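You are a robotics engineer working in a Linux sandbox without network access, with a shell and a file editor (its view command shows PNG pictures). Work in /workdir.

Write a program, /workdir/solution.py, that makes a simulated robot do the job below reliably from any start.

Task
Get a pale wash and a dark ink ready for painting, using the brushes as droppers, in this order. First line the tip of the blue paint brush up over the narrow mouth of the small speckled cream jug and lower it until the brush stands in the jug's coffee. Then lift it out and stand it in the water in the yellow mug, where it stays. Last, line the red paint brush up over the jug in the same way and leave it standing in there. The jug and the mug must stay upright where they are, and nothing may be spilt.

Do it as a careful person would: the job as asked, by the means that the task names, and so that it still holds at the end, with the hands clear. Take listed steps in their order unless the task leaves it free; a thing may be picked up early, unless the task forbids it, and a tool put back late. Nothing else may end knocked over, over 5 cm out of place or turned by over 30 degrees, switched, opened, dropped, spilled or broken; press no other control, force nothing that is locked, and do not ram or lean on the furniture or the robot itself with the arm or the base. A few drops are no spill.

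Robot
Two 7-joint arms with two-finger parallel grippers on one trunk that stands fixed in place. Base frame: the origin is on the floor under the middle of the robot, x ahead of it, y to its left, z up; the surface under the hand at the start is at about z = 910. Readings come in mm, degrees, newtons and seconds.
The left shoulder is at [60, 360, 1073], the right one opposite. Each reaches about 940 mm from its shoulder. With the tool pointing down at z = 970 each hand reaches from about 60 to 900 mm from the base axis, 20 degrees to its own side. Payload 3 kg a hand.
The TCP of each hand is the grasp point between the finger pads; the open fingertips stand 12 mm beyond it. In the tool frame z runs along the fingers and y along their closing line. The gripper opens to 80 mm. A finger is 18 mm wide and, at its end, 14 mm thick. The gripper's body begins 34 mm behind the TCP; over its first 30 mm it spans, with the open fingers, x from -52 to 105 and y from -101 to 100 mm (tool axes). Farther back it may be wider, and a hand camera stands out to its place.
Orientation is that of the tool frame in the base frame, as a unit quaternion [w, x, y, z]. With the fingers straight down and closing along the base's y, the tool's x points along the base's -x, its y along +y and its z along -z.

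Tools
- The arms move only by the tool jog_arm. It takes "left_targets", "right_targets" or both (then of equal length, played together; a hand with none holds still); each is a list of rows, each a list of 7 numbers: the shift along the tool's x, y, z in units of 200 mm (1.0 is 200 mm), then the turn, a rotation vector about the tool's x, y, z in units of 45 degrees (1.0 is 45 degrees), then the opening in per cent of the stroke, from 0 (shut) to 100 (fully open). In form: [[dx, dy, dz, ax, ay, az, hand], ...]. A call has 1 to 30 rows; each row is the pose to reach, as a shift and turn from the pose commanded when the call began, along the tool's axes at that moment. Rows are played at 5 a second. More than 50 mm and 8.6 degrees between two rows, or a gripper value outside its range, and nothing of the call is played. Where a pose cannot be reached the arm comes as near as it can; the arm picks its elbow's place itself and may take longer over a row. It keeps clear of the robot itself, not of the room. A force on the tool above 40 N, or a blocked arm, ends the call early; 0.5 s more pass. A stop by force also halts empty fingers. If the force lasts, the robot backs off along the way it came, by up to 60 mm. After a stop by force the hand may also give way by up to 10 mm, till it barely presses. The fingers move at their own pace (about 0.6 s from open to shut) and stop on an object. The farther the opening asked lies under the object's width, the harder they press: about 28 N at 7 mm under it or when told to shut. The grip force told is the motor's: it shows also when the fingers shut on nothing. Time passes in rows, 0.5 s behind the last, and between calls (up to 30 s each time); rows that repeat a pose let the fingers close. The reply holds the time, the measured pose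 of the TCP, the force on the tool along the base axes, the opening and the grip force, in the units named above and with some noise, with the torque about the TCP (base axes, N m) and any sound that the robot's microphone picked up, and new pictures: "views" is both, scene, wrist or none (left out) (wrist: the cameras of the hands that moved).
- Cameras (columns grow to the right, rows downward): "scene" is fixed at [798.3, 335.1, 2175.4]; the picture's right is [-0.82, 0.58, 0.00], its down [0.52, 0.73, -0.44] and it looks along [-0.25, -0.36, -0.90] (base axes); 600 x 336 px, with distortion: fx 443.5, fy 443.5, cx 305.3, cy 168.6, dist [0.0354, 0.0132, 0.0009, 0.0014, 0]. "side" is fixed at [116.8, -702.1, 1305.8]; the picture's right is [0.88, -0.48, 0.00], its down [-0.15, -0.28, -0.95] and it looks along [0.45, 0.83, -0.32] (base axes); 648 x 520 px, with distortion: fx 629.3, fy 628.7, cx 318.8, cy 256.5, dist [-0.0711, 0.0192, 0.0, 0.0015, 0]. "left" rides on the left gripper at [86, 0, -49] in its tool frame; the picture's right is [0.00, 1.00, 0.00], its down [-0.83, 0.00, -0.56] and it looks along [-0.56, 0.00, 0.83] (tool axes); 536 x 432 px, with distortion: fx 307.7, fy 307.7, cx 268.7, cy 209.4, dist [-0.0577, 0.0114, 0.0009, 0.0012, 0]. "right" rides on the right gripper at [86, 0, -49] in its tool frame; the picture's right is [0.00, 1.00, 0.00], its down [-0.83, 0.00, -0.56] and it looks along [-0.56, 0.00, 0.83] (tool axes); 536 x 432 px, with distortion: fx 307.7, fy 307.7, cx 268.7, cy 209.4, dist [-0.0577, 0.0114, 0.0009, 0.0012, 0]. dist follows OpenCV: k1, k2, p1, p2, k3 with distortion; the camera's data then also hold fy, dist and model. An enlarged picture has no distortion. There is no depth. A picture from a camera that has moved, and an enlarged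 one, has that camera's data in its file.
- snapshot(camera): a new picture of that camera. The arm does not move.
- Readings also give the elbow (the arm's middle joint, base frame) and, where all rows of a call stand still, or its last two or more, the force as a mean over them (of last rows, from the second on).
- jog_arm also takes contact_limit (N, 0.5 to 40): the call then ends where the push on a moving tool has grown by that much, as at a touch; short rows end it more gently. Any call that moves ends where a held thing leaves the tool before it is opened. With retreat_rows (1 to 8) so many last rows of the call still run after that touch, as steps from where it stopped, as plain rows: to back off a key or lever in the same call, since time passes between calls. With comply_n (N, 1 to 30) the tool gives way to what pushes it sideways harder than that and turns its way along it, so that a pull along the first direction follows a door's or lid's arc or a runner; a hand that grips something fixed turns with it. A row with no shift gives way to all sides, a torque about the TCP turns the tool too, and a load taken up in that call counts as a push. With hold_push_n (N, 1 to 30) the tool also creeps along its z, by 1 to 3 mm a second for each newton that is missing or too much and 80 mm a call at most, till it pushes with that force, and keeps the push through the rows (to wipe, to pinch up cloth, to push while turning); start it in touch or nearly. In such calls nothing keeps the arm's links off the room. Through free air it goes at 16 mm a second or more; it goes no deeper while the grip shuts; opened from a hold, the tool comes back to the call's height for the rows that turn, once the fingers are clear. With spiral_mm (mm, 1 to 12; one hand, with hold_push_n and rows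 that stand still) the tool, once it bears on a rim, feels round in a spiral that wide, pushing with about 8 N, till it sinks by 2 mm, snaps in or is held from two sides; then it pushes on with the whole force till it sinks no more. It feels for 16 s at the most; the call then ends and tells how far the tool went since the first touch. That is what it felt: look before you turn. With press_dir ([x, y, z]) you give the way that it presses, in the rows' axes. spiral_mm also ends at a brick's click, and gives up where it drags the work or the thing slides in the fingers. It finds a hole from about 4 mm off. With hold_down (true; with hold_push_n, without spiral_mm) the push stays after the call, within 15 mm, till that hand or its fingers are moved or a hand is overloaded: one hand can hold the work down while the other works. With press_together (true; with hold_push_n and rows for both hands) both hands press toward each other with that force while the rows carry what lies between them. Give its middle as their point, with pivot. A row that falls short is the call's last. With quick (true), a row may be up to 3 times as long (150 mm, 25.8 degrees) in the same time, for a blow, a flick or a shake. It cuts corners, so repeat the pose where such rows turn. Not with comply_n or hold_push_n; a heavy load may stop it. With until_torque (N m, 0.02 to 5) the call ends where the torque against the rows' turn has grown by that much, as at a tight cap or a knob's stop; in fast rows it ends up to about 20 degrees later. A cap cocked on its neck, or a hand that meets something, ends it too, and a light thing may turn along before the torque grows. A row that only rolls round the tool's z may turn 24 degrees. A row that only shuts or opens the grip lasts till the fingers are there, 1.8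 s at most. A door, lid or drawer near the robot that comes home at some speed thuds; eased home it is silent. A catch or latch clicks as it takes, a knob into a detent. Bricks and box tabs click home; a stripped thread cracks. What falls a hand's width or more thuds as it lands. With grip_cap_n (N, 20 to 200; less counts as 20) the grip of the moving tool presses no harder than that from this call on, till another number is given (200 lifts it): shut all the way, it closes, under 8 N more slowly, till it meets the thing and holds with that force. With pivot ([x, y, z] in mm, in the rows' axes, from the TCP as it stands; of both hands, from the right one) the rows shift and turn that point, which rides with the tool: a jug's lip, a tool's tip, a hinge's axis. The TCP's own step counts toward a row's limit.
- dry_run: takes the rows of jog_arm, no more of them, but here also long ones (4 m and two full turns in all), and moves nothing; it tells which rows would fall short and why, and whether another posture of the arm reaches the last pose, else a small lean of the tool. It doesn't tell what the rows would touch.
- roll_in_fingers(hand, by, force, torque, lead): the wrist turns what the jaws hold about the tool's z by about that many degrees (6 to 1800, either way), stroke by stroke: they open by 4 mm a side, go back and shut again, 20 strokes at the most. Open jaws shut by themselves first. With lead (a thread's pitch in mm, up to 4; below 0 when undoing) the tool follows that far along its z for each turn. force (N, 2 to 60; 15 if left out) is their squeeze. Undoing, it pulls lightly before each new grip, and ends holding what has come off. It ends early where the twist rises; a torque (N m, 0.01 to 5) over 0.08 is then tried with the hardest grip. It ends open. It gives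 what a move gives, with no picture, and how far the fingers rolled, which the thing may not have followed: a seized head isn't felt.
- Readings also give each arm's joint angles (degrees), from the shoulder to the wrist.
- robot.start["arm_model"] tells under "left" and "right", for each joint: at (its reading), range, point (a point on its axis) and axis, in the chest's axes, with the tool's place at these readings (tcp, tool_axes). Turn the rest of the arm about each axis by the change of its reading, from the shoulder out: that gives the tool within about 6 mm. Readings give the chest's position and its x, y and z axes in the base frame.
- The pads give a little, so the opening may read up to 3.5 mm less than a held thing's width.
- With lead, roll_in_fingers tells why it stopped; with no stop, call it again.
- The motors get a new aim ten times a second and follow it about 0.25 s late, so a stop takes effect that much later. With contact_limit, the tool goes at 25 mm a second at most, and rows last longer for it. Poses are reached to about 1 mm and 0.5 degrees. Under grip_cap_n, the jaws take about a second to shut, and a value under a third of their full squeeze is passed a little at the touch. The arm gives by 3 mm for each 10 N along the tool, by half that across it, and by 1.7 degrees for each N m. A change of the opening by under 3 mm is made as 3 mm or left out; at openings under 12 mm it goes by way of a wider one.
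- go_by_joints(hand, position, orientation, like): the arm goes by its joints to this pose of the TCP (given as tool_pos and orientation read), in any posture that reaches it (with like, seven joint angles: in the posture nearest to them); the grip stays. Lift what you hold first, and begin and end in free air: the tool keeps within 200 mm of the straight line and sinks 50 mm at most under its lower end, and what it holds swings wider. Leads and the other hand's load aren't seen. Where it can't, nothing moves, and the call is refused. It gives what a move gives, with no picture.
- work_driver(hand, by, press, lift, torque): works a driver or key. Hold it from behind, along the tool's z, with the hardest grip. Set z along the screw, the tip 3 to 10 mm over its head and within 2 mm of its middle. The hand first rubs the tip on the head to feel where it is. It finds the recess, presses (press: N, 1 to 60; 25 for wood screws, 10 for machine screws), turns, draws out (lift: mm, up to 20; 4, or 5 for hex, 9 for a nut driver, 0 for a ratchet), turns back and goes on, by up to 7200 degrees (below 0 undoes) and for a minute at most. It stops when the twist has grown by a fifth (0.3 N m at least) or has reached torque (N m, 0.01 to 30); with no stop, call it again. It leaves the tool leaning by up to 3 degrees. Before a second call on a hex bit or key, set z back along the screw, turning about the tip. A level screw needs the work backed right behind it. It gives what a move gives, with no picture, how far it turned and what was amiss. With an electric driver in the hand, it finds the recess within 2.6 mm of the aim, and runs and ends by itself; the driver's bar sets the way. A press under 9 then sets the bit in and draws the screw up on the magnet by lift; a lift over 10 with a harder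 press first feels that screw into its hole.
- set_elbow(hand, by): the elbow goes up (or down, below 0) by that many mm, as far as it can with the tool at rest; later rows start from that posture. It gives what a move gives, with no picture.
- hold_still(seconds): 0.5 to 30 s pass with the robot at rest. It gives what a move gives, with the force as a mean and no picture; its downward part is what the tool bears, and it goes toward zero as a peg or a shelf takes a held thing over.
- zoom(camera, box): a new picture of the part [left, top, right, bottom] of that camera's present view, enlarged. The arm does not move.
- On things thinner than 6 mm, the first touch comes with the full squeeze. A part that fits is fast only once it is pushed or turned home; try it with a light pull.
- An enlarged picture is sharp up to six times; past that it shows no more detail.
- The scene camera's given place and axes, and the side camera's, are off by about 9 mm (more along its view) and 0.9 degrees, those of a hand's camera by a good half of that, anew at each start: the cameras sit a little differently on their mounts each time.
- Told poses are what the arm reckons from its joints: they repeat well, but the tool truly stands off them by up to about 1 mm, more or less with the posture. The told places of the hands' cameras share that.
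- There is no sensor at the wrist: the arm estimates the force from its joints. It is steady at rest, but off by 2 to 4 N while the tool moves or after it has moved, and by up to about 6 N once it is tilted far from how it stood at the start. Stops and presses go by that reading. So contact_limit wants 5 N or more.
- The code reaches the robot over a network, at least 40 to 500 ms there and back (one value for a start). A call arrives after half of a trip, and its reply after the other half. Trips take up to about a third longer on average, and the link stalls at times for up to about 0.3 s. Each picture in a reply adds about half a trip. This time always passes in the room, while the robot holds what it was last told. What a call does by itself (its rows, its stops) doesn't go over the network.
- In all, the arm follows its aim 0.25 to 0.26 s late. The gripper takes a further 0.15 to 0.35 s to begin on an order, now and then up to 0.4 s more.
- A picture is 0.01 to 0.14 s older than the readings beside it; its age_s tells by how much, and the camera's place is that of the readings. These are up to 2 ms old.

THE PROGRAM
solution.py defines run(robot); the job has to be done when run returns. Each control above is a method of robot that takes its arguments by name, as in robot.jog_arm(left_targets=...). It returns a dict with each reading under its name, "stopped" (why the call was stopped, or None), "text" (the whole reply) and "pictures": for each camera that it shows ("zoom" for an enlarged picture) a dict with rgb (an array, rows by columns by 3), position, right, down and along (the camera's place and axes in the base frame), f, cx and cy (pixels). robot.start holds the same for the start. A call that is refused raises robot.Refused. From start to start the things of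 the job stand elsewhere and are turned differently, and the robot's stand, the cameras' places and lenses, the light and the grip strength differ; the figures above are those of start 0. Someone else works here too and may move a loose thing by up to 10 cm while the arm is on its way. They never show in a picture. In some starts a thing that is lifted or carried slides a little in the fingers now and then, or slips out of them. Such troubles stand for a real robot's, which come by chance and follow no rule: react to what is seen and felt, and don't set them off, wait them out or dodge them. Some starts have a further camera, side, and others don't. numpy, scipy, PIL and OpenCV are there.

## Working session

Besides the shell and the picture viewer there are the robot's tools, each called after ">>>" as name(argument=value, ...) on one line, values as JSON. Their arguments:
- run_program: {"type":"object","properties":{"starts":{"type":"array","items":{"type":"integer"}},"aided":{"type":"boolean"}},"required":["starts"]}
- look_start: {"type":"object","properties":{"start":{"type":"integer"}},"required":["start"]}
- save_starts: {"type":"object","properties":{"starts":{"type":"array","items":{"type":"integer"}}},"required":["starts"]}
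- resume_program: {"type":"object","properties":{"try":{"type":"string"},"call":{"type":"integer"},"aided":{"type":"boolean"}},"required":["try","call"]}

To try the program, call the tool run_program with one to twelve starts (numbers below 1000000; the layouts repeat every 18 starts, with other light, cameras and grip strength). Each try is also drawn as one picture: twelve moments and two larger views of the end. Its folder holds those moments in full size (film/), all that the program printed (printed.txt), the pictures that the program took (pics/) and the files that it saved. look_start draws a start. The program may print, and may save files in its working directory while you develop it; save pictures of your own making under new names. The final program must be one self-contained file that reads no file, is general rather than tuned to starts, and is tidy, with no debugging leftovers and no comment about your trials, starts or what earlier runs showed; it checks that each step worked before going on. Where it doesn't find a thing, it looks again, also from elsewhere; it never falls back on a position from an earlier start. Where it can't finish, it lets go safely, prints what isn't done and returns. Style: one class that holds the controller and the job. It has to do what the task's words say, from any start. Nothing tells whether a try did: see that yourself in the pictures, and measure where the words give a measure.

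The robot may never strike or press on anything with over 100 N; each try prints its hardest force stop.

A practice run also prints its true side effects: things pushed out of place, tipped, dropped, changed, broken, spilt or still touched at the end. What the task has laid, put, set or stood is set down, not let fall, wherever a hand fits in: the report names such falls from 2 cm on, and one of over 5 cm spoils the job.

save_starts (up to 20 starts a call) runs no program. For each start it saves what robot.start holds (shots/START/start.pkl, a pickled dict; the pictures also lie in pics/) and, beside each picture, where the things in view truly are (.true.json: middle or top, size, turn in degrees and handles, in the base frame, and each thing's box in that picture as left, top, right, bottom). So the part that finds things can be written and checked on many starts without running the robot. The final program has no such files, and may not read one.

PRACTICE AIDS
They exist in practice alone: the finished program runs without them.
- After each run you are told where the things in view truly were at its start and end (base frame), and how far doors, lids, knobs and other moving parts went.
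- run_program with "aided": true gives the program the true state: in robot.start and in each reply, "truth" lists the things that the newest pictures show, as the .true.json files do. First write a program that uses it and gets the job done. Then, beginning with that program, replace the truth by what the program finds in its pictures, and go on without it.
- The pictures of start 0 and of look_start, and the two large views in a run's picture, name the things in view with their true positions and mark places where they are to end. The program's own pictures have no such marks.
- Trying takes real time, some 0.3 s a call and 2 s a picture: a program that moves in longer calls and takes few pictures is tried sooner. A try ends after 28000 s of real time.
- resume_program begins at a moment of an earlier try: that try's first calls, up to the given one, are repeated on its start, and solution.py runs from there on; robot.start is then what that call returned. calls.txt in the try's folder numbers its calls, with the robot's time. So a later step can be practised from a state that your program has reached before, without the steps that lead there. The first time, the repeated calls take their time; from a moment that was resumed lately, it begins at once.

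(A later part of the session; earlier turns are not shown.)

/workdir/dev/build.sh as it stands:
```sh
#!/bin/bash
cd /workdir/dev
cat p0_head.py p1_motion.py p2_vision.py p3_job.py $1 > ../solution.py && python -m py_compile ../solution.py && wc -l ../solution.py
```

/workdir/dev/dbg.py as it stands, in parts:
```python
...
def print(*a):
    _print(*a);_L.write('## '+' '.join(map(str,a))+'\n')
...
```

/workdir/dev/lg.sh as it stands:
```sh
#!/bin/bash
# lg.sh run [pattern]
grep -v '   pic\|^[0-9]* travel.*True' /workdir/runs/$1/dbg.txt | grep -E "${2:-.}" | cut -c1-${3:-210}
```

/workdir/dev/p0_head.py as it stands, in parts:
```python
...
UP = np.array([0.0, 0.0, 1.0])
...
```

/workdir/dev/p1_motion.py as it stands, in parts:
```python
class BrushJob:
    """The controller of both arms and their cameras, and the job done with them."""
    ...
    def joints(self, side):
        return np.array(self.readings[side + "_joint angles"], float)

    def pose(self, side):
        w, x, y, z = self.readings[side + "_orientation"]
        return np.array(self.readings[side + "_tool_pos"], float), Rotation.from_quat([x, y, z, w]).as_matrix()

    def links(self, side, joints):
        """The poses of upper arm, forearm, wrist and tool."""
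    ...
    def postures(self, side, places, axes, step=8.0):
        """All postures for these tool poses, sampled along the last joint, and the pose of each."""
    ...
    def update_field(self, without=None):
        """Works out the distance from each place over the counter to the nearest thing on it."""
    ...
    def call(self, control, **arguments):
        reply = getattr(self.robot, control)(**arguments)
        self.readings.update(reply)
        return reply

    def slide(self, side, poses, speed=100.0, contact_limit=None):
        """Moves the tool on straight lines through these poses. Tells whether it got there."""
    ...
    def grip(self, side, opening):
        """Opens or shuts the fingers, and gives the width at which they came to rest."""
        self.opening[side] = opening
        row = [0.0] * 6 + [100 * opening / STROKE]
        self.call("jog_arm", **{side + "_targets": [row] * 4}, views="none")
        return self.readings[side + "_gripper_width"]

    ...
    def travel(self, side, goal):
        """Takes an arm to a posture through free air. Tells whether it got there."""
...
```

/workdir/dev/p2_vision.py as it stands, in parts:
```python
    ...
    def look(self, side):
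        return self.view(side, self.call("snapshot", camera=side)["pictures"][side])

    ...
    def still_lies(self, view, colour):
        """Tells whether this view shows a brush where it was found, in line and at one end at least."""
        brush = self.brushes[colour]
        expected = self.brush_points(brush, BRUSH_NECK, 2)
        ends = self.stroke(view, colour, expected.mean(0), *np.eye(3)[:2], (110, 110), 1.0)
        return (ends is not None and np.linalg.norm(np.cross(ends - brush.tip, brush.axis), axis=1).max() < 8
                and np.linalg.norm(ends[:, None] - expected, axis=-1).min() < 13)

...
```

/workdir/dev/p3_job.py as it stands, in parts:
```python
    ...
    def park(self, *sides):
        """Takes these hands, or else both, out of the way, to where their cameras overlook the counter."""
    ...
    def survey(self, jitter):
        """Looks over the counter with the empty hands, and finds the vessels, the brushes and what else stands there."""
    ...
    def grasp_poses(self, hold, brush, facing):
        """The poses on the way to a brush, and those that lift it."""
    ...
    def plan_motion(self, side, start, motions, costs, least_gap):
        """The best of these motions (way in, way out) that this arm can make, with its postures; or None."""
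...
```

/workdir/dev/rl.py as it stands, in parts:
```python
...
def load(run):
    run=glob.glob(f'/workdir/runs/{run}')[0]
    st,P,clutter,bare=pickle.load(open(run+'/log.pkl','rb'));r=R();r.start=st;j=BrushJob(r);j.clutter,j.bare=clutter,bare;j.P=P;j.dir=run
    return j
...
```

```bash
cd /workdir && echo ---2; dev/lg.sh 006_start2 'plan|REFUSED|STOP|False|##|lay|take|stand\(' | head -50; echo ---6; dev/lg.sh 006_start6 'plan|REFUSED|STOP|False|##|lay|take|stand\(' | head -30; for s in 2 6; do dev/lg.sh 006_start$s | grep -B4 'fingers missed'; done
```

```text
---2
plan none
plan gap 18.0 {side=right cost=10.85 facing=[-0. -0. -1.] hold=(1, -40, 70) q=[ 8. 48. 11. 58. 33. 70. 91.]}
65 take(blue jug) -> True 
plan none
plan gap 18.0 {side=right cost=-1.74 q=[-11.   6.  29. 121.  47.  51.  78.]}
80 lay_down() -> None 
80 stand(jug) -> False 
plan none
plan gap 18.0 {side=right cost=6.52 facing=[-0. -0. -1.] hold=(-1, -20, 80) q=[  5.   7.  18. 117.  21.  51. -80.]}
156 take(blue jug) -> True 
plan none
plan gap 18.0 {side=right cost=-0.63 q=[  3.   1.  16. 126.   6.  33. -15.]}
171 lay_down() -> None 
171 stand(jug) -> False 
plan gap 18.0 {side=right cost=3.93 facing=[-0. -0. -1.] hold=(-1, 20, 110) q=[15. 28.  8. 79. -6. 92. -6.]}
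228 take(blue jug) -> True 
plan gap 18.0 {side=right cost=2.21 facing=[-0.5  0.9  0. ] q=[  -8.   48.   37.   60.   42.   91. -102.]}
257 stand(jug) -> True 
## The blue brush stands in the jug.
plan gap 18.0 {side=right cost=4.91 facing=[-0.2  0.9 -0.5] hold=(1, 20, 130) q=[17. 23.  4. 85. 43. 68. 80.]}
291 take(blue mug) -> True 
plan gap 18.0 {side=right cost=2.51 facing=[0. 1. 0.] q=[13. 38. 32. 75. 59. 42. 87.]}
320 stand(mug) -> True 
## The blue brush stands in the mug.
plan gap 18.0 {side=right cost=4.41 facing=[-0. -0. -1.] hold=(1, 20, 120) q=[ 16.   2.  -8. 124.  21.  41. -57.]}
## The fingers missed the red brush.
349 take(red jug) -> False 
plan gap 18.0 {side=right cost=3.80 facing=[-0. -0. -1.] hold=(1, 20, 110) q=[ 13.  12.  -1. 110.  19.  44. -54.]}
402 take(red jug) -> True 
plan gap 18.0 {side=right cost=1.86 facing=[-0.3  1.   0. ] q=[ 6. 30. 10. 81. 66. 81. 71.]}
435 stand(jug) -> True 
## The red brush stands in the jug.
---6
plan gap 18.0 {side=left cost=7.60 facing=[-0. -0. -1.] hold=(1, 20, 120) q=[-13. -16.  25. 140.  33.  50. -86.]}
57 take(blue jug) -> True 
plan gap 18.0 {side=left cost=3.27 facing=[0.7 0.7 0. ] q=[ 43.  20.   6.  95. -72.  86. -66.]}
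86 stand(jug) -> True 
## The blue brush stands in the jug.
plan gap 18.0 {side=left cost=4.26 facing=[ 0.7  0.5 -0.5] hold=(1, 30, 140) q=[ 35.  11.   2.  98. -35.  62. -90.]}
115 take(blue mug) -> True 
plan gap 18.0 {side=left cost=1.57 facing=[0.5 0.9 0. ] q=[ 31.  17.   7.  92. -61.  88. -70.]}
146 stand(mug) -> True 
## The blue brush stands in the mug.
plan gap 18.0 {side=right cost=5.60 facing=[-0. -0. -1.] hold=(1, 0, 130) q=[  6. -10.   6. 134.   1.  56.  26.]}
## The fingers missed the red brush.
171 take(red jug) -> False 
plan gap 18.0 {side=right cost=4.10 facing=[-0. -0. -1.] hold=(1, 10, 120) q=[ 10.  -3.   5. 128.  -6.  46.  31.]}
218 take(red jug) -> True 
plan gap 18.0 {side=right cost=1.95 facing=[-0.3  1.   0. ] q=[ 6. 22. 12. 95. 78. 81. 64.]}
247 stand(jug) -> True 
## The red brush stands in the jug.
334 still_lies({side=right} red) -> True 
341 slide(right [2]) -> True at [ 640.1 -253.5  932.9] err [ 0.3 -0.6 -0. ] F [-1.5, -2.3, -0.7] 
343 slide(right [1]) -> True at [ 640.6 -254.   924.9] err [-0.2 -0.1 -0. ] F [-2.4, -3.8, 2.4] 
345 grip(right 0) -> 0.00 
## The fingers missed the red brush.
158 still_lies({side=right} red) -> True 
164 slide(right [2]) -> True at [ 527.8 -257.9  930.2] err [1.  0.4 0.3] F [0.1, -0.2, 0.8] 
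165 slide(right [1]) -> True at [ 529.8 -257.2  922.6] err [-1.  -0.3 -0.1] F [-0.2, -0.3, 1.0] 
167 grip(right 0) -> 0.00 
## The fingers missed the red brush.
```

```bash
cd /workdir && grep -n -i 'refus' runs/006_start5/calls.txt | head -3; sed -n 22,36p runs/006_start5/calls.txt | cut -c1-260; for s in 2 6; do dev/lg.sh 006_start$s 'survey' 420 | tail -2; done
```

```text
22 48.8 s snapshot
23 54.5 s jog_arm
24 56.0 s jog_arm
25 57.9 s jog_arm
26 60.8 s jog_arm
27 61.9 s hold_still
28 63.2 s go_by_joints
29 63.4 s snapshot
30 63.7 s snapshot
31 66.2 s go_by_joints
32 66.3 s snapshot
33 72.0 s go_by_joints
34 72.2 s snapshot
35 75.1 s go_by_joints
36 75.2 s snapshot
201 survey() -> None jug:{centre=[690.  -3. 910.] mapped=True} mug:{centre=[671. 195. 910.] mapped=True} blue:{tip=[ 551.8 -197.8  913.5] vessel=None axis=[86.9 49.6  0. ]} red:{tip=[ 716.3 -161.1  913.5] vessel=None axis=[-63.2 -77.5   0. ]} left:[ 0.5 -2.9 11.9 -0.6 -0.4  0.2] right:[ 4.   0.2 -7.5 -0.4 -0.2 -0.3]
378 survey() -> None jug:{centre=[690.  -3. 910.] mapped=True} mug:{centre=[670. 195. 910.] mapped=True} blue:{tip=[667.5 158.2 916. ] vessel=mug axis=[ 3.2 60.  80. ]} red:{tip=[ 758.5 -109.2  913.5] vessel=None axis=[-59.7 -80.3   0. ]} left:[-0.6 -4.5 12.  -0.7 -0.3  0.1] right:[ 3.7  0.4 -6.9 -0.4 -0.2 -0.4]
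32 survey() -> None jug:{centre=[634.  19. 910.] mapped=True} mug:{centre=[663. 128. 910.] mapped=True} red:{tip=[ 654.7 -289.9  913.5] vessel=None axis=[-96.9  24.9   0. ]} blue:{tip=[539.4  98.4 913.5] vessel=None axis=[-22.7  97.4   0. ]} left:[  2.9   0.  -10.7  -0.6  -0.2   0.2] right:[-0.8  3.3 -5.9 -0.3  0.1 -0.3]
194 survey() -> None jug:{centre=[634.  20. 910.] mapped=True} mug:{centre=[663. 128. 910.] mapped=True} red:{tip=[ 706.2 -252.4  913.5] vessel=None axis=[-97.9  20.5   0. ]} blue:{tip=[645.9  95.1 916. ] vessel=mug axis=[31.6 51.9 79.5]} left:[ 3.   0.1 -8.5 -0.6 -0.2  0.3] right:[-0.9  3.2 -4.8 -0.3  0.1 -0.3]
```

```bash
cd /workdir/dev && cat > probe_ref.py <<'E'

def run(robot):
    np.set_printoptions(precision=0,suppress=True,linewidth=200)
    import pickle
    st=dict(pickle.load(open('/workdir/shots/5/start.pkl','rb'))) if False else None
    if 'arm_model' not in robot.start: print('no model',list(robot.start));return
    j=BrushJob(robot);side='right'
    print(j.joints(side),j.pose(side)[0],j.joints('left'),j.pose('left')[0])
    goal=np.array([23.5,38.6,5.9,65.7,21.6,92.2,56.3])
    def go(q,like=True):
        p,a=j.links(side,q)[3]
        try:
            r=j.call('go_by_joints',hand=side,position=p.tolist(),orientation=np.roll(Rotation.from_matrix(a).as_quat(),1).tolist(),**({'like':q.tolist()} if like else {}))
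            print('ok',q,p,j.joints(side),r['stopped']);return True
        except robot.Refused as e: print('ref',q,p,e);return False
    q0=j.joints(side)
    go(goal)
    for q in np.linspace(q0,goal,9)[1:]: go(q)
E
./build.sh probe_ref.py
```

```text
1113 ../solution.py
```

>>> resume_program(try="006_start5", call=27)

```text
start 5: the program ran to its end; ended at 72 s after 9 calls; force stops 0; side effects: brush blue is still touched; picture: runs/007_start5/film.png
truly, at the start (base frame, mm): paint brush middle [810.0, -153.0, 913.0], turned -60.0 degrees; small coffee jug middle [517.0, -47.0, 950.0], turned 125.0 degrees; mug middle [548.0, 202.0, 957.0], turned -110.0 degrees; paint brush middle [688.0, -172.0, 913.0], turned -64.0 degrees; kettle lid middle [886.0, 94.0, 1125.0], turned to -0.0 degrees (shut 0.0, open 82.0); kettle middle [895.0, 67.0, 1024.0], turned -70.0 degrees; desk fan vanes middle [853.0, 492.0, 1015.0], turned to 0.0 degrees (shut 0.0, open 180.0); kettle switch middle [812.0, 12.0, 948.0], turned to 0.0 degrees (shut 0.0, open 14.0); kettle base middle [884.0, 97.0, 921.0], turned -70.0 degrees
truly, at the end (base frame, mm): paint brush middle [632.0, 28.0, 1038.0], turned 151.0 degrees; small coffee jug middle [517.0, -47.0, 950.0], turned 125.0 degrees; mug middle [548.0, 202.0, 957.0], turned -110.0 degrees; paint brush middle [688.0, -172.0, 913.0], turned -64.0 degrees; kettle switch middle [812.0, 12.0, 948.0], turned to 0.0 degrees (shut 0.0, open 14.0); kettle middle [895.0, 67.0, 1024.0], turned -70.0 degrees; kettle lid middle [886.0, 94.0, 1125.0], turned to -0.0 degrees (shut 0.0, open 82.0); top sink unit drawer middle [695.0, -31.0, 779.0], slid to 0.0 (shut 0.0, open 475.0); kettle base middle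 [884.0, 97.0, 921.0], turned -70.0 degrees; lid middle [930.0, -160.0, 999.0], turned -100.0 degrees; coffee jar middle [930.0, -160.0, 956.0], turned -100.0 degrees; kettle base cord middle [1016.0, -9.0, 943.0]; kettle base plug middle [1046.0, -50.0, 1070.0], turned -90.0 degrees; second sink unit drawer middle [695.0, -31.0, 635.0], slid to 0.0 (shut 0.0, open 475.0)
truly, parts that move: kettle lid turns from 0 (shut) to 82 (open) degrees: -0 at the start, -0 to -0 on the way, -0 at the end; desk fan vanes turns from 0 (shut) to 180 (open) degrees: 0 at the start, 0 to 0 on the way, 0 at the end; kettle switch turns from 0 (shut) to 14 (open) degrees: 0 at the start, 0 to 0 on the way, 0 at the end; top sink unit drawer slides from 0 (shut) to 475 (open) mm: 0 at the start, 0 to 0 on the way, 0 at the end; second sink unit drawer slides from 0 (shut) to 475 (open) mm: 0 at the start, 0 to 0 on the way, 0 at the end
[ 23.  45.  -3.  58. -28.  74. -91.] [ 816. -160. 1050.] [ 15.   2. -12.  79.  11. 101. -61.] [ 593.  294. 1325.]
ref [24. 39.  6. 66. 22. 92. 56.] [ 625.   32. 1051.] it found no way there; nothing moved
ok [ 23.  44.  -2.  59. -22.  76. -73.] [ 796. -139. 1039.] [ 24.  44.  -3.  59. -22.  76. -73.] None
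ok [ 23.  44.  -1.  60. -16.  78. -54.] [ 774. -117. 1032.] [ 24.  44.  -2.  60. -15.  78. -55.] None
ok [ 23.  43.   0.  61. -10.  81. -36.] [ 751.  -94. 1027.] [ 23.  43.   0.  61. -10.  80. -36.] None
ok [ 23.  42.   1.  62.  -3.  83. -17.] [ 727.  -69. 1025.] [ 24.  42.   0.  62.  -3.  83. -18.] None
ok [23. 41.  3. 63.  3. 85.  1.] [ 702.  -44. 1026.] [23. 41.  3. 63.  2. 86.  1.] None
ok [23. 40.  4. 64.  9. 88. 19.] [ 677.  -18. 1031.] [24. 40.  3. 64. 10. 88. 19.] None
ok [23. 39.  5. 65. 15. 90. 38.] [ 651.    7. 1040.] [25. 39.  3. 65. 16. 90. 37.] None
ok [24. 39.  6. 66. 22. 92. 56.] [ 625.   32. 1051.] [26. 39.  3. 66. 23. 93. 56.] None
```

```bash
cd /workdir/dev && cat > probe_touch.py <<'E'

def run(robot):
    np.set_printoptions(precision=1,suppress=True,linewidth=200)
    j=BrushJob(robot);j.survey(0);side='right';brush=j.brushes['blue'];j.update_field(without='blue')
    holds={(int(np.sign(h.axis[0])),round(np.degrees(np.arcsin(-h.axis[2]))),round(-h.tip@h.axis)):h for h in j.holds(True)}
    for key in [(1,0,120),(1,10,120),(1,20,120),(1,-30,100),(-1,30,120)]:
        if key not in holds: print('no',key);continue
        m=j.grasp_poses(holds[key],brush,-UP)
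        for side in ('right','left'):
            plan=j.plan_motion(side,j.joints(side),[m],np.zeros(1),4)
            if plan: break
        if not plan: print('noplan',key);continue
        j.grip(side,34);j.travel(side,plan.postures[0]);j.slide(side,m[0][:2]);p,a=m[0][2];out=[]
        for dz in (2,1,0,-1,-2,-3):
            j.slide(side,[(p+dz*UP,a)],speed=10);r=j.call('hold_still',seconds=0.6)
            out.append((dz,round(r[side+'_tool_pos'][2]-p[2],1),r[side+'_force'][2]))
        print(key,side,out);out=[]
        for dz in (0,1.5,2.5,3.5,4.5):
            j.slide(side,[(p+dz*UP,a)],speed=10);z=j.pose(side)[0][2]-p[2];w=j.grip(side,0)
            j.slide(side,[(p+(dz+6)*UP,a)],speed=20);w2=j.call('hold_still',seconds=0.6)[side+'_gripper_width']
            j.slide(side,[(p+dz*UP,a)],speed=20);j.grip(side,34);out.append((round(z,1),w,w2))
        print('   ',[tuple(map(float,o)) for o in out])
        j.slide(side,m[1]);j.park()
E
./build.sh probe_touch.py
```

```text
1118 ../solution.py
```

>>> run_program(starts=[3], aided=true)

```text
start 3: the program ran to its end; ended at 358 s after 254 calls; force stops 1, the hardest at 40 N; side effects: none; picture: runs/008_start3/film.png
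truly, at the start (base frame, mm): paint brush middle [560.0, -99.0, 913.0], turned 164.0 degrees; small coffee jug middle [564.0, 74.0, 950.0], turned 33.0 degrees; mug middle [616.0, 228.0, 957.0], turned 59.0 degrees; paint brush middle [725.0, -225.0, 914.0], turned -53.0 degrees; kettle lid middle [886.0, 144.0, 1125.0], turned to -0.0 degrees (shut 0.0, open 82.0); kettle switch middle [812.0, 62.0, 948.0], turned to 0.0 degrees (shut 0.0, open 14.0); kettle middle [895.0, 117.0, 1024.0], turned -70.0 degrees
truly, at the end (base frame, mm): paint brush middle [546.0, -197.0, 913.0], turned 152.0 degrees; small coffee jug middle [564.0, 74.0, 950.0], turned 33.0 degrees; mug middle [616.0, 228.0, 957.0], turned 59.0 degrees; paint brush middle [725.0, -225.0, 914.0], turned -53.0 degrees; kettle lid middle [886.0, 144.0, 1125.0], turned to -0.0 degrees (shut 0.0, open 82.0)
truly, parts that move: kettle lid turns from 0 (shut) to 82 (open) degrees: -0 at the start, -0 to -0 on the way, -0 at the end; kettle switch turns from 0 (shut) to 14 (open) degrees: 0 at the start, 0 to 0 on the way, 0 at the end; tap spout turns from 0 (shut) to 60 (open) degrees: 0 at the start, 0 to 0 on the way, 0 at the end; top sink unit drawer slides from 0 (shut) to 475 (open) mm: 0 at the start, 0 to 0 on the way, 0 at the end; second sink unit drawer slides from 0 (shut) to 475 (open) mm: 0 at the start, 0 to 0 on the way, 0 at the end
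(1, 0, 120) right [(2, np.float64(1.9), -0.4), (1, np.float64(0.9), -0.6), (0, np.float64(0.7), 0.7), (-1, np.float64(0.1), 2.9), (-2, np.float64(0.1), 6.6), (-3, np.float64(0.1), 12.8)]
    [(0.1, 12.0, 0.0), (1.2, 0.0, 0.0), (2.4, 0.0, 0.0), (3.7, 0.0, 0.0), (4.3, 0.0, 0.0)]
(1, 10, 120) right [(2, np.float64(2.0), 1.1), (1, np.float64(1.1), 1.0), (0, np.float64(0.3), -0.1), (-1, np.float64(-0.1), 2.1), (-2, np.float64(-0.1), 6.3), (-3, np.float64(-0.1), 13.0)]
    [(-0.1, 0.0, 0.0), (2.0, 0.0, 0.0), (2.3, 0.0, 0.0), (3.3, 0.0, 0.0), (4.2, 0.0, 0.0)]
(1, 20, 120) right [(2, np.float64(2.4), -0.9), (1, np.float64(0.6), -0.3), (0, np.float64(-0.1), -0.2), (-1, np.float64(-0.2), 1.7), (-2, np.float64(-0.2), 5.7), (-3, np.float64(-0.2), 10.0)]
    [(-0.3, 0.0, 0.0), (1.1, 0.0, 0.0), (2.9, 0.0, 0.0), (2.9, 0.0, 0.0), (4.5, 0.0, 0.0)]
(1, -30, 100) right [(2, np.float64(2.3), 1.1), (1, np.float64(1.2), -0.2), (0, np.float64(-0.1), 1.2), (-1, np.float64(-0.1), 3.8), (-2, np.float64(-0.2), 8.9), (-3, np.float64(-0.2), 15.1)]
    [(-0.3, 0.0, 0.0), (0.7, 0.0, 0.0), (1.7, 0.0, 0.0), (3.0, 0.0, 0.0), (4.4, 0.0, 0.0)]
(-1, 30, 120) right [(2, np.float64(2.1), 0.2), (1, np.float64(1.3), -0.5), (0, np.float64(0.1), -0.2), (-1, np.float64(-0.2), 2.9), (-2, np.float64(-0.2), 7.2), (-3, np.float64(-0.2), 14.3)]
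    [(-0.3, 0.0, 0.0), (1.4, 0.0, 0.0), (2.1, 0.0, 0.0), (3.0, 0.0, 0.0), (4.2, 0.0, 0.0)]
```

```bash
cd /workdir && sed -n 18,50p runs/008_start3/calls.txt | cut -c1-200; ls runs/008_start3 runs/008_start3/film
```

```text
18 30.8 s go_by_joints
19 37.9 s jog_arm
20 41.6 s go_by_joints
21 43.6 s jog_arm
22 44.8 s jog_arm
23 46.0 s hold_still
24 46.9 s jog_arm
25 48.1 s hold_still
26 48.9 s jog_arm
27 50.1 s hold_still
28 50.9 s jog_arm
29 52.1 s hold_still
30 53.2 s jog_arm
31 54.4 s hold_still
32 55.4 s jog_arm
33 56.6 s hold_still
34 57.4 s jog_arm
35 58.7 s jog_arm
36 59.7 s jog_arm
37 60.9 s hold_still
38 61.9 s jog_arm
39 63.8 s jog_arm
40 64.6 s jog_arm
41 66.4 s jog_arm
42 67.4 s jog_arm
43 68.6 s hold_still
44 69.7 s jog_arm
45 71.5 s jog_arm
46 72.3 s jog_arm
47 74.1 s jog_arm
48 75.2 s jog_arm
49 76.4 s hold_still
50 77.4 s jog_arm
runs/008_start3:
calls.txt
film
film.png
pics
printed.txt
solution.py

runs/008_start3/film:
00_0s.png
01_31s.png
02_49s.png
03_71s.png
04_93s.png
05_113s.png
06_142s.png
07_167s.png
08_205s.png
09_255s.png
10_303s.png
11_358s.png
```

View /workdir/runs/008_start3/film.png

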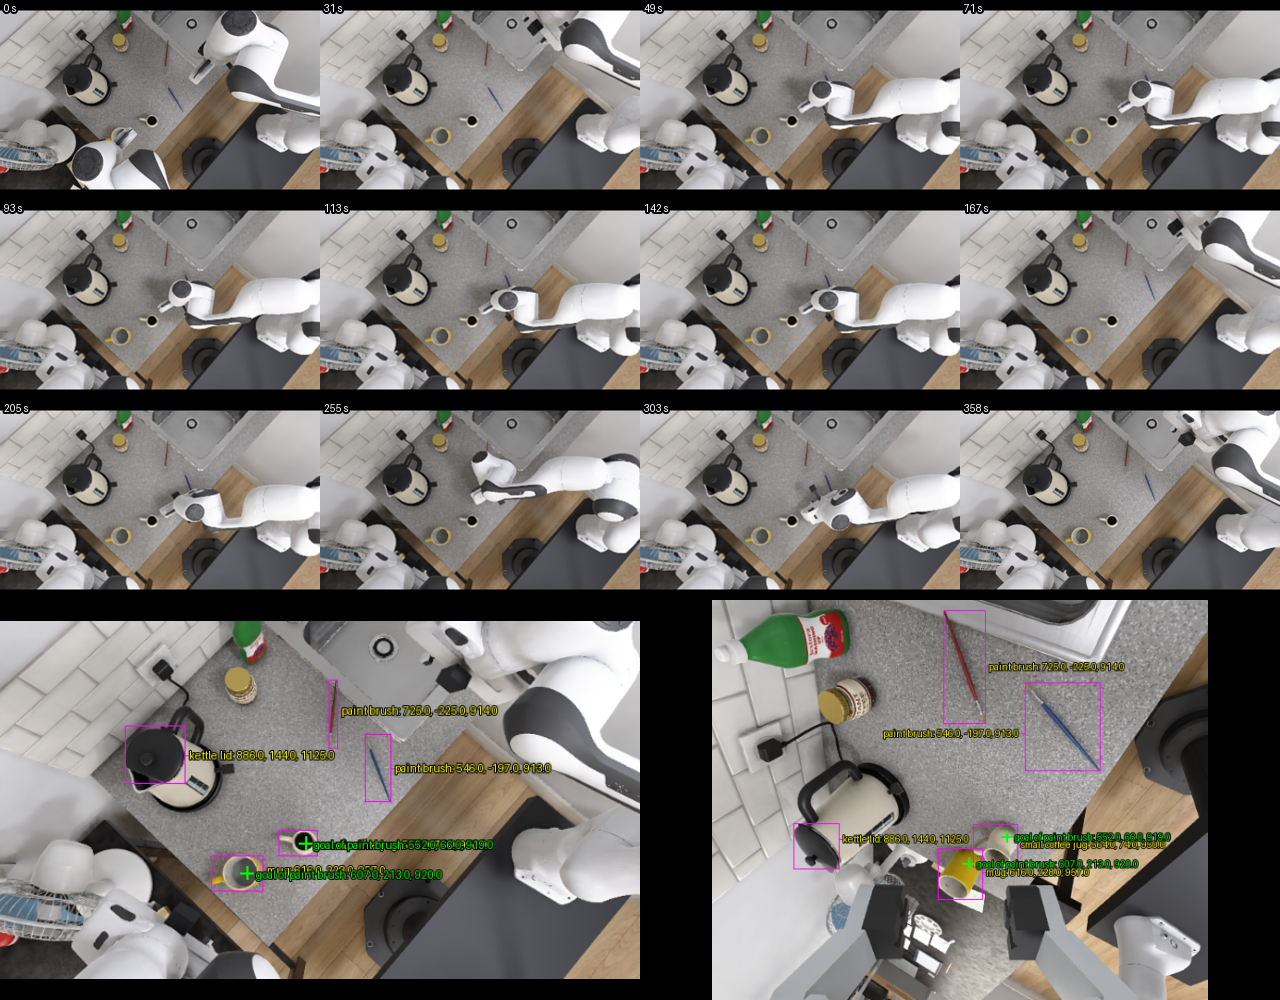

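```bash
cd /workdir/runs/008_start3/film && python -c "
import cv2,numpy as np
ims=[cv2.imread(f) for f in ('01_31s.png','02_49s.png','03_71s.png','04_93s.png')]
h,w=ims[0].shape[:2];print(h,w)
ims=[cv2.resize(i[int(h*.2):int(h*.8),int(w*.4):int(w*.75)],None,fx=2,fy=2) for i in ims]
cv2.imwrite('/tmp/a.png',np.hstack(ims))"
```

```text
400 640
```

View /tmp/a.png

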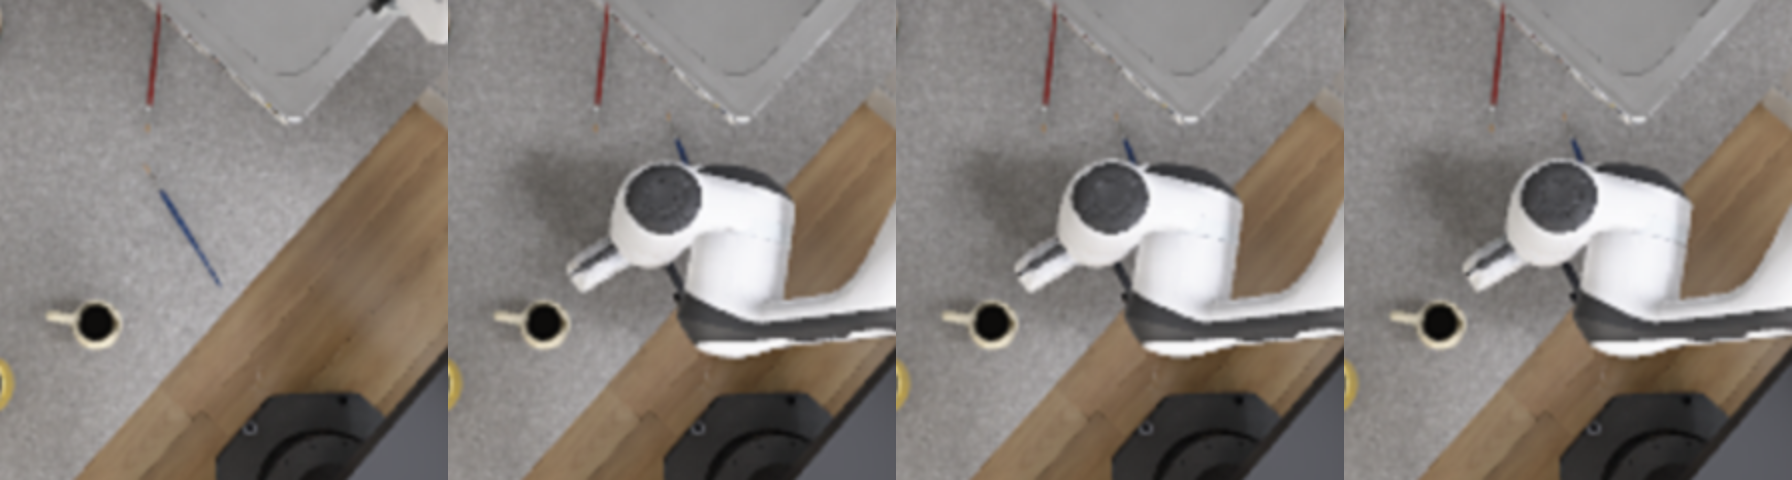

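```bash
cd /workdir/dev && cat > probe_touch.py <<'E'

def run(robot):
    np.set_printoptions(precision=1,suppress=True,linewidth=200)
    j=BrushJob(robot)
    holds={(int(np.sign(h.axis[0])),round(np.degrees(np.arcsin(-h.axis[2]))),round(-h.tip@h.axis)):h for h in j.holds(True)}
    for key in [(1,0,130),(1,0,130),(1,20,120),(1,-30,100),(-1,40,120)]:
        j.survey(0);brush=j.brushes['blue'];j.update_field(without='blue')
        if key not in holds: print('no',key);continue
        m=j.grasp_poses(holds[key],brush,-UP)
        for side in ('right','left'):
            plan=j.plan_motion(side,j.joints(side),[m],np.zeros(1),4)
            if plan: break
        if not plan: print('noplan',key);continue
        j.grip(side,34);j.travel(side,plan.postures[0]);j.slide(side,m[0][:2]);p,a=m[0][2];out=[]
        print(key,side,j.still_lies(j.look(side),'blue'))
        for dz in (-0.7,0,1,1.7,2.4,3.1,3.8):
            j.slide(side,[(p+dz*UP,a)],speed=10);z=j.pose(side)[0][2]-p[2];w=j.grip(side,0);st=j.readings['stopped'];f=j.readings[side+'_force'][2]
            j.slide(side,[(p+(dz+6)*UP,a)],speed=20);w2=j.call('hold_still',seconds=0.6)[side+'_gripper_width']
            j.slide(side,[(p+max(dz,0.5)*UP,a)],speed=20);j.grip(side,34);out.append((round(z,1),w,w2,f,bool(st)))
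        print('   ',[tuple(map(float,o)) for o in out])
        j.slide(side,m[1]);j.park()
E
./build.sh probe_touch.py
```

```text
1116 ../solution.py
```

>>> run_program(starts=[3], aided=true)

```text
start 3: the program ran to its end; ended at 507 s after 324 calls; force stops 0; side effects: none; picture: runs/009_start3/film.png
truly, at the start (base frame, mm): paint brush middle [560.0, -99.0, 913.0], turned 164.0 degrees; small coffee jug middle [564.0, 74.0, 950.0], turned 33.0 degrees; mug middle [616.0, 228.0, 957.0], turned 59.0 degrees; paint brush middle [725.0, -225.0, 914.0], turned -53.0 degrees; kettle lid middle [886.0, 144.0, 1125.0], turned to -0.0 degrees (shut 0.0, open 82.0); kettle switch middle [812.0, 62.0, 948.0], turned to 0.0 degrees (shut 0.0, open 14.0); kettle middle [895.0, 117.0, 1024.0], turned -70.0 degrees
truly, at the end (base frame, mm): paint brush middle [559.0, -97.0, 913.0], turned 163.0 degrees; small coffee jug middle [564.0, 74.0, 950.0], turned 33.0 degrees; mug middle [616.0, 228.0, 957.0], turned 59.0 degrees; paint brush middle [725.0, -225.0, 914.0], turned -53.0 degrees; kettle lid middle [886.0, 144.0, 1125.0], turned to -0.0 degrees (shut 0.0, open 82.0); tap spout middle [920.0, -536.0, 1182.0], turned to 0.0 degrees (shut 0.0, open 60.0)
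truly, parts that move: kettle lid turns from 0 (shut) to 82 (open) degrees: -0 at the start, -0 to -0 on the way, -0 at the end; kettle switch turns from 0 (shut) to 14 (open) degrees: 0 at the start, 0 to 0 on the way, 0 at the end; tap spout turns from 0 (shut) to 60 (open) degrees: 0 at the start, 0 to 0 on the way, 0 at the end; top sink unit drawer slides from 0 (shut) to 475 (open) mm: 0 at the start, 0 to 0 on the way, 0 at the end; second sink unit drawer slides from 0 (shut) to 475 (open) mm: 0 at the start, 0 to 0 on the way, 0 at the end
(1, 0, 130) right True
    [(0.0, 4.2, 4.2, 4.1, 0.0), (0.5, 4.3, 4.3, -1.2, 0.0), (0.7, 4.3, 4.2, 0.5, 0.0), (2.1, 4.2, 4.2, 0.9, 0.0), (1.9, 4.3, 4.3, -0.2, 0.0), (2.6, 4.2, 4.2, 0.5, 0.0), (4.2, 0.0, 0.0, 3.2, 0.0)]
(1, 0, 130) right True
    [(0.0, 4.2, 4.2, 0.0, 0.0), (0.4, 4.2, 4.2, 0.3, 0.0), (1.1, 4.3, 4.3, -0.6, 0.0), (2.0, 4.2, 4.2, -0.4, 0.0), (2.3, 4.3, 4.3, 0.0, 0.0), (2.9, 4.3, 4.3, -0.1, 0.0), (3.2, 4.3, 4.3, 0.1, 0.0)]
(1, 20, 120) right True
    [(-0.1, 4.5, 4.5, -0.7, 0.0), (-0.1, 4.5, 4.5, -0.7, 0.0), (1.3, 4.5, 4.5, -0.3, 0.0), (1.8, 4.5, 4.5, 0.8, 0.0), (2.5, 4.3, 4.3, -1.0, 0.0), (2.4, 4.3, 4.3, -1.1, 0.0), (3.6, 0.0, 0.0, 1.9, 0.0)]
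(1, -30, 100) right True
    [(0.0, 5.3, 5.3, 3.5, 0.0), (0.2, 5.1, 5.1, -1.1, 0.0), (0.9, 5.1, 5.1, -0.9, 0.0), (2.0, 5.1, 5.1, -0.2, 0.0), (2.6, 5.1, 5.1, 1.0, 0.0), (2.9, 5.1, 5.1, -0.5, 0.0), (3.5, 5.1, 5.1, -0.5, 0.0)]
(-1, 40, 120) right True
    [(-0.3, 4.5, 4.5, 1.9, 0.0), (-0.1, 4.5, 4.5, -0.9, 0.0), (0.8, 4.5, 4.5, -1.9, 0.0), (1.5, 4.5, 4.5, -0.1, 0.0), (2.5, 4.3, 4.3, -1.6, 0.0), (2.7, 4.5, 4.5, -1.5, 0.0), (4.0, 0.0, 0.0, 4.2, 0.0)]
```

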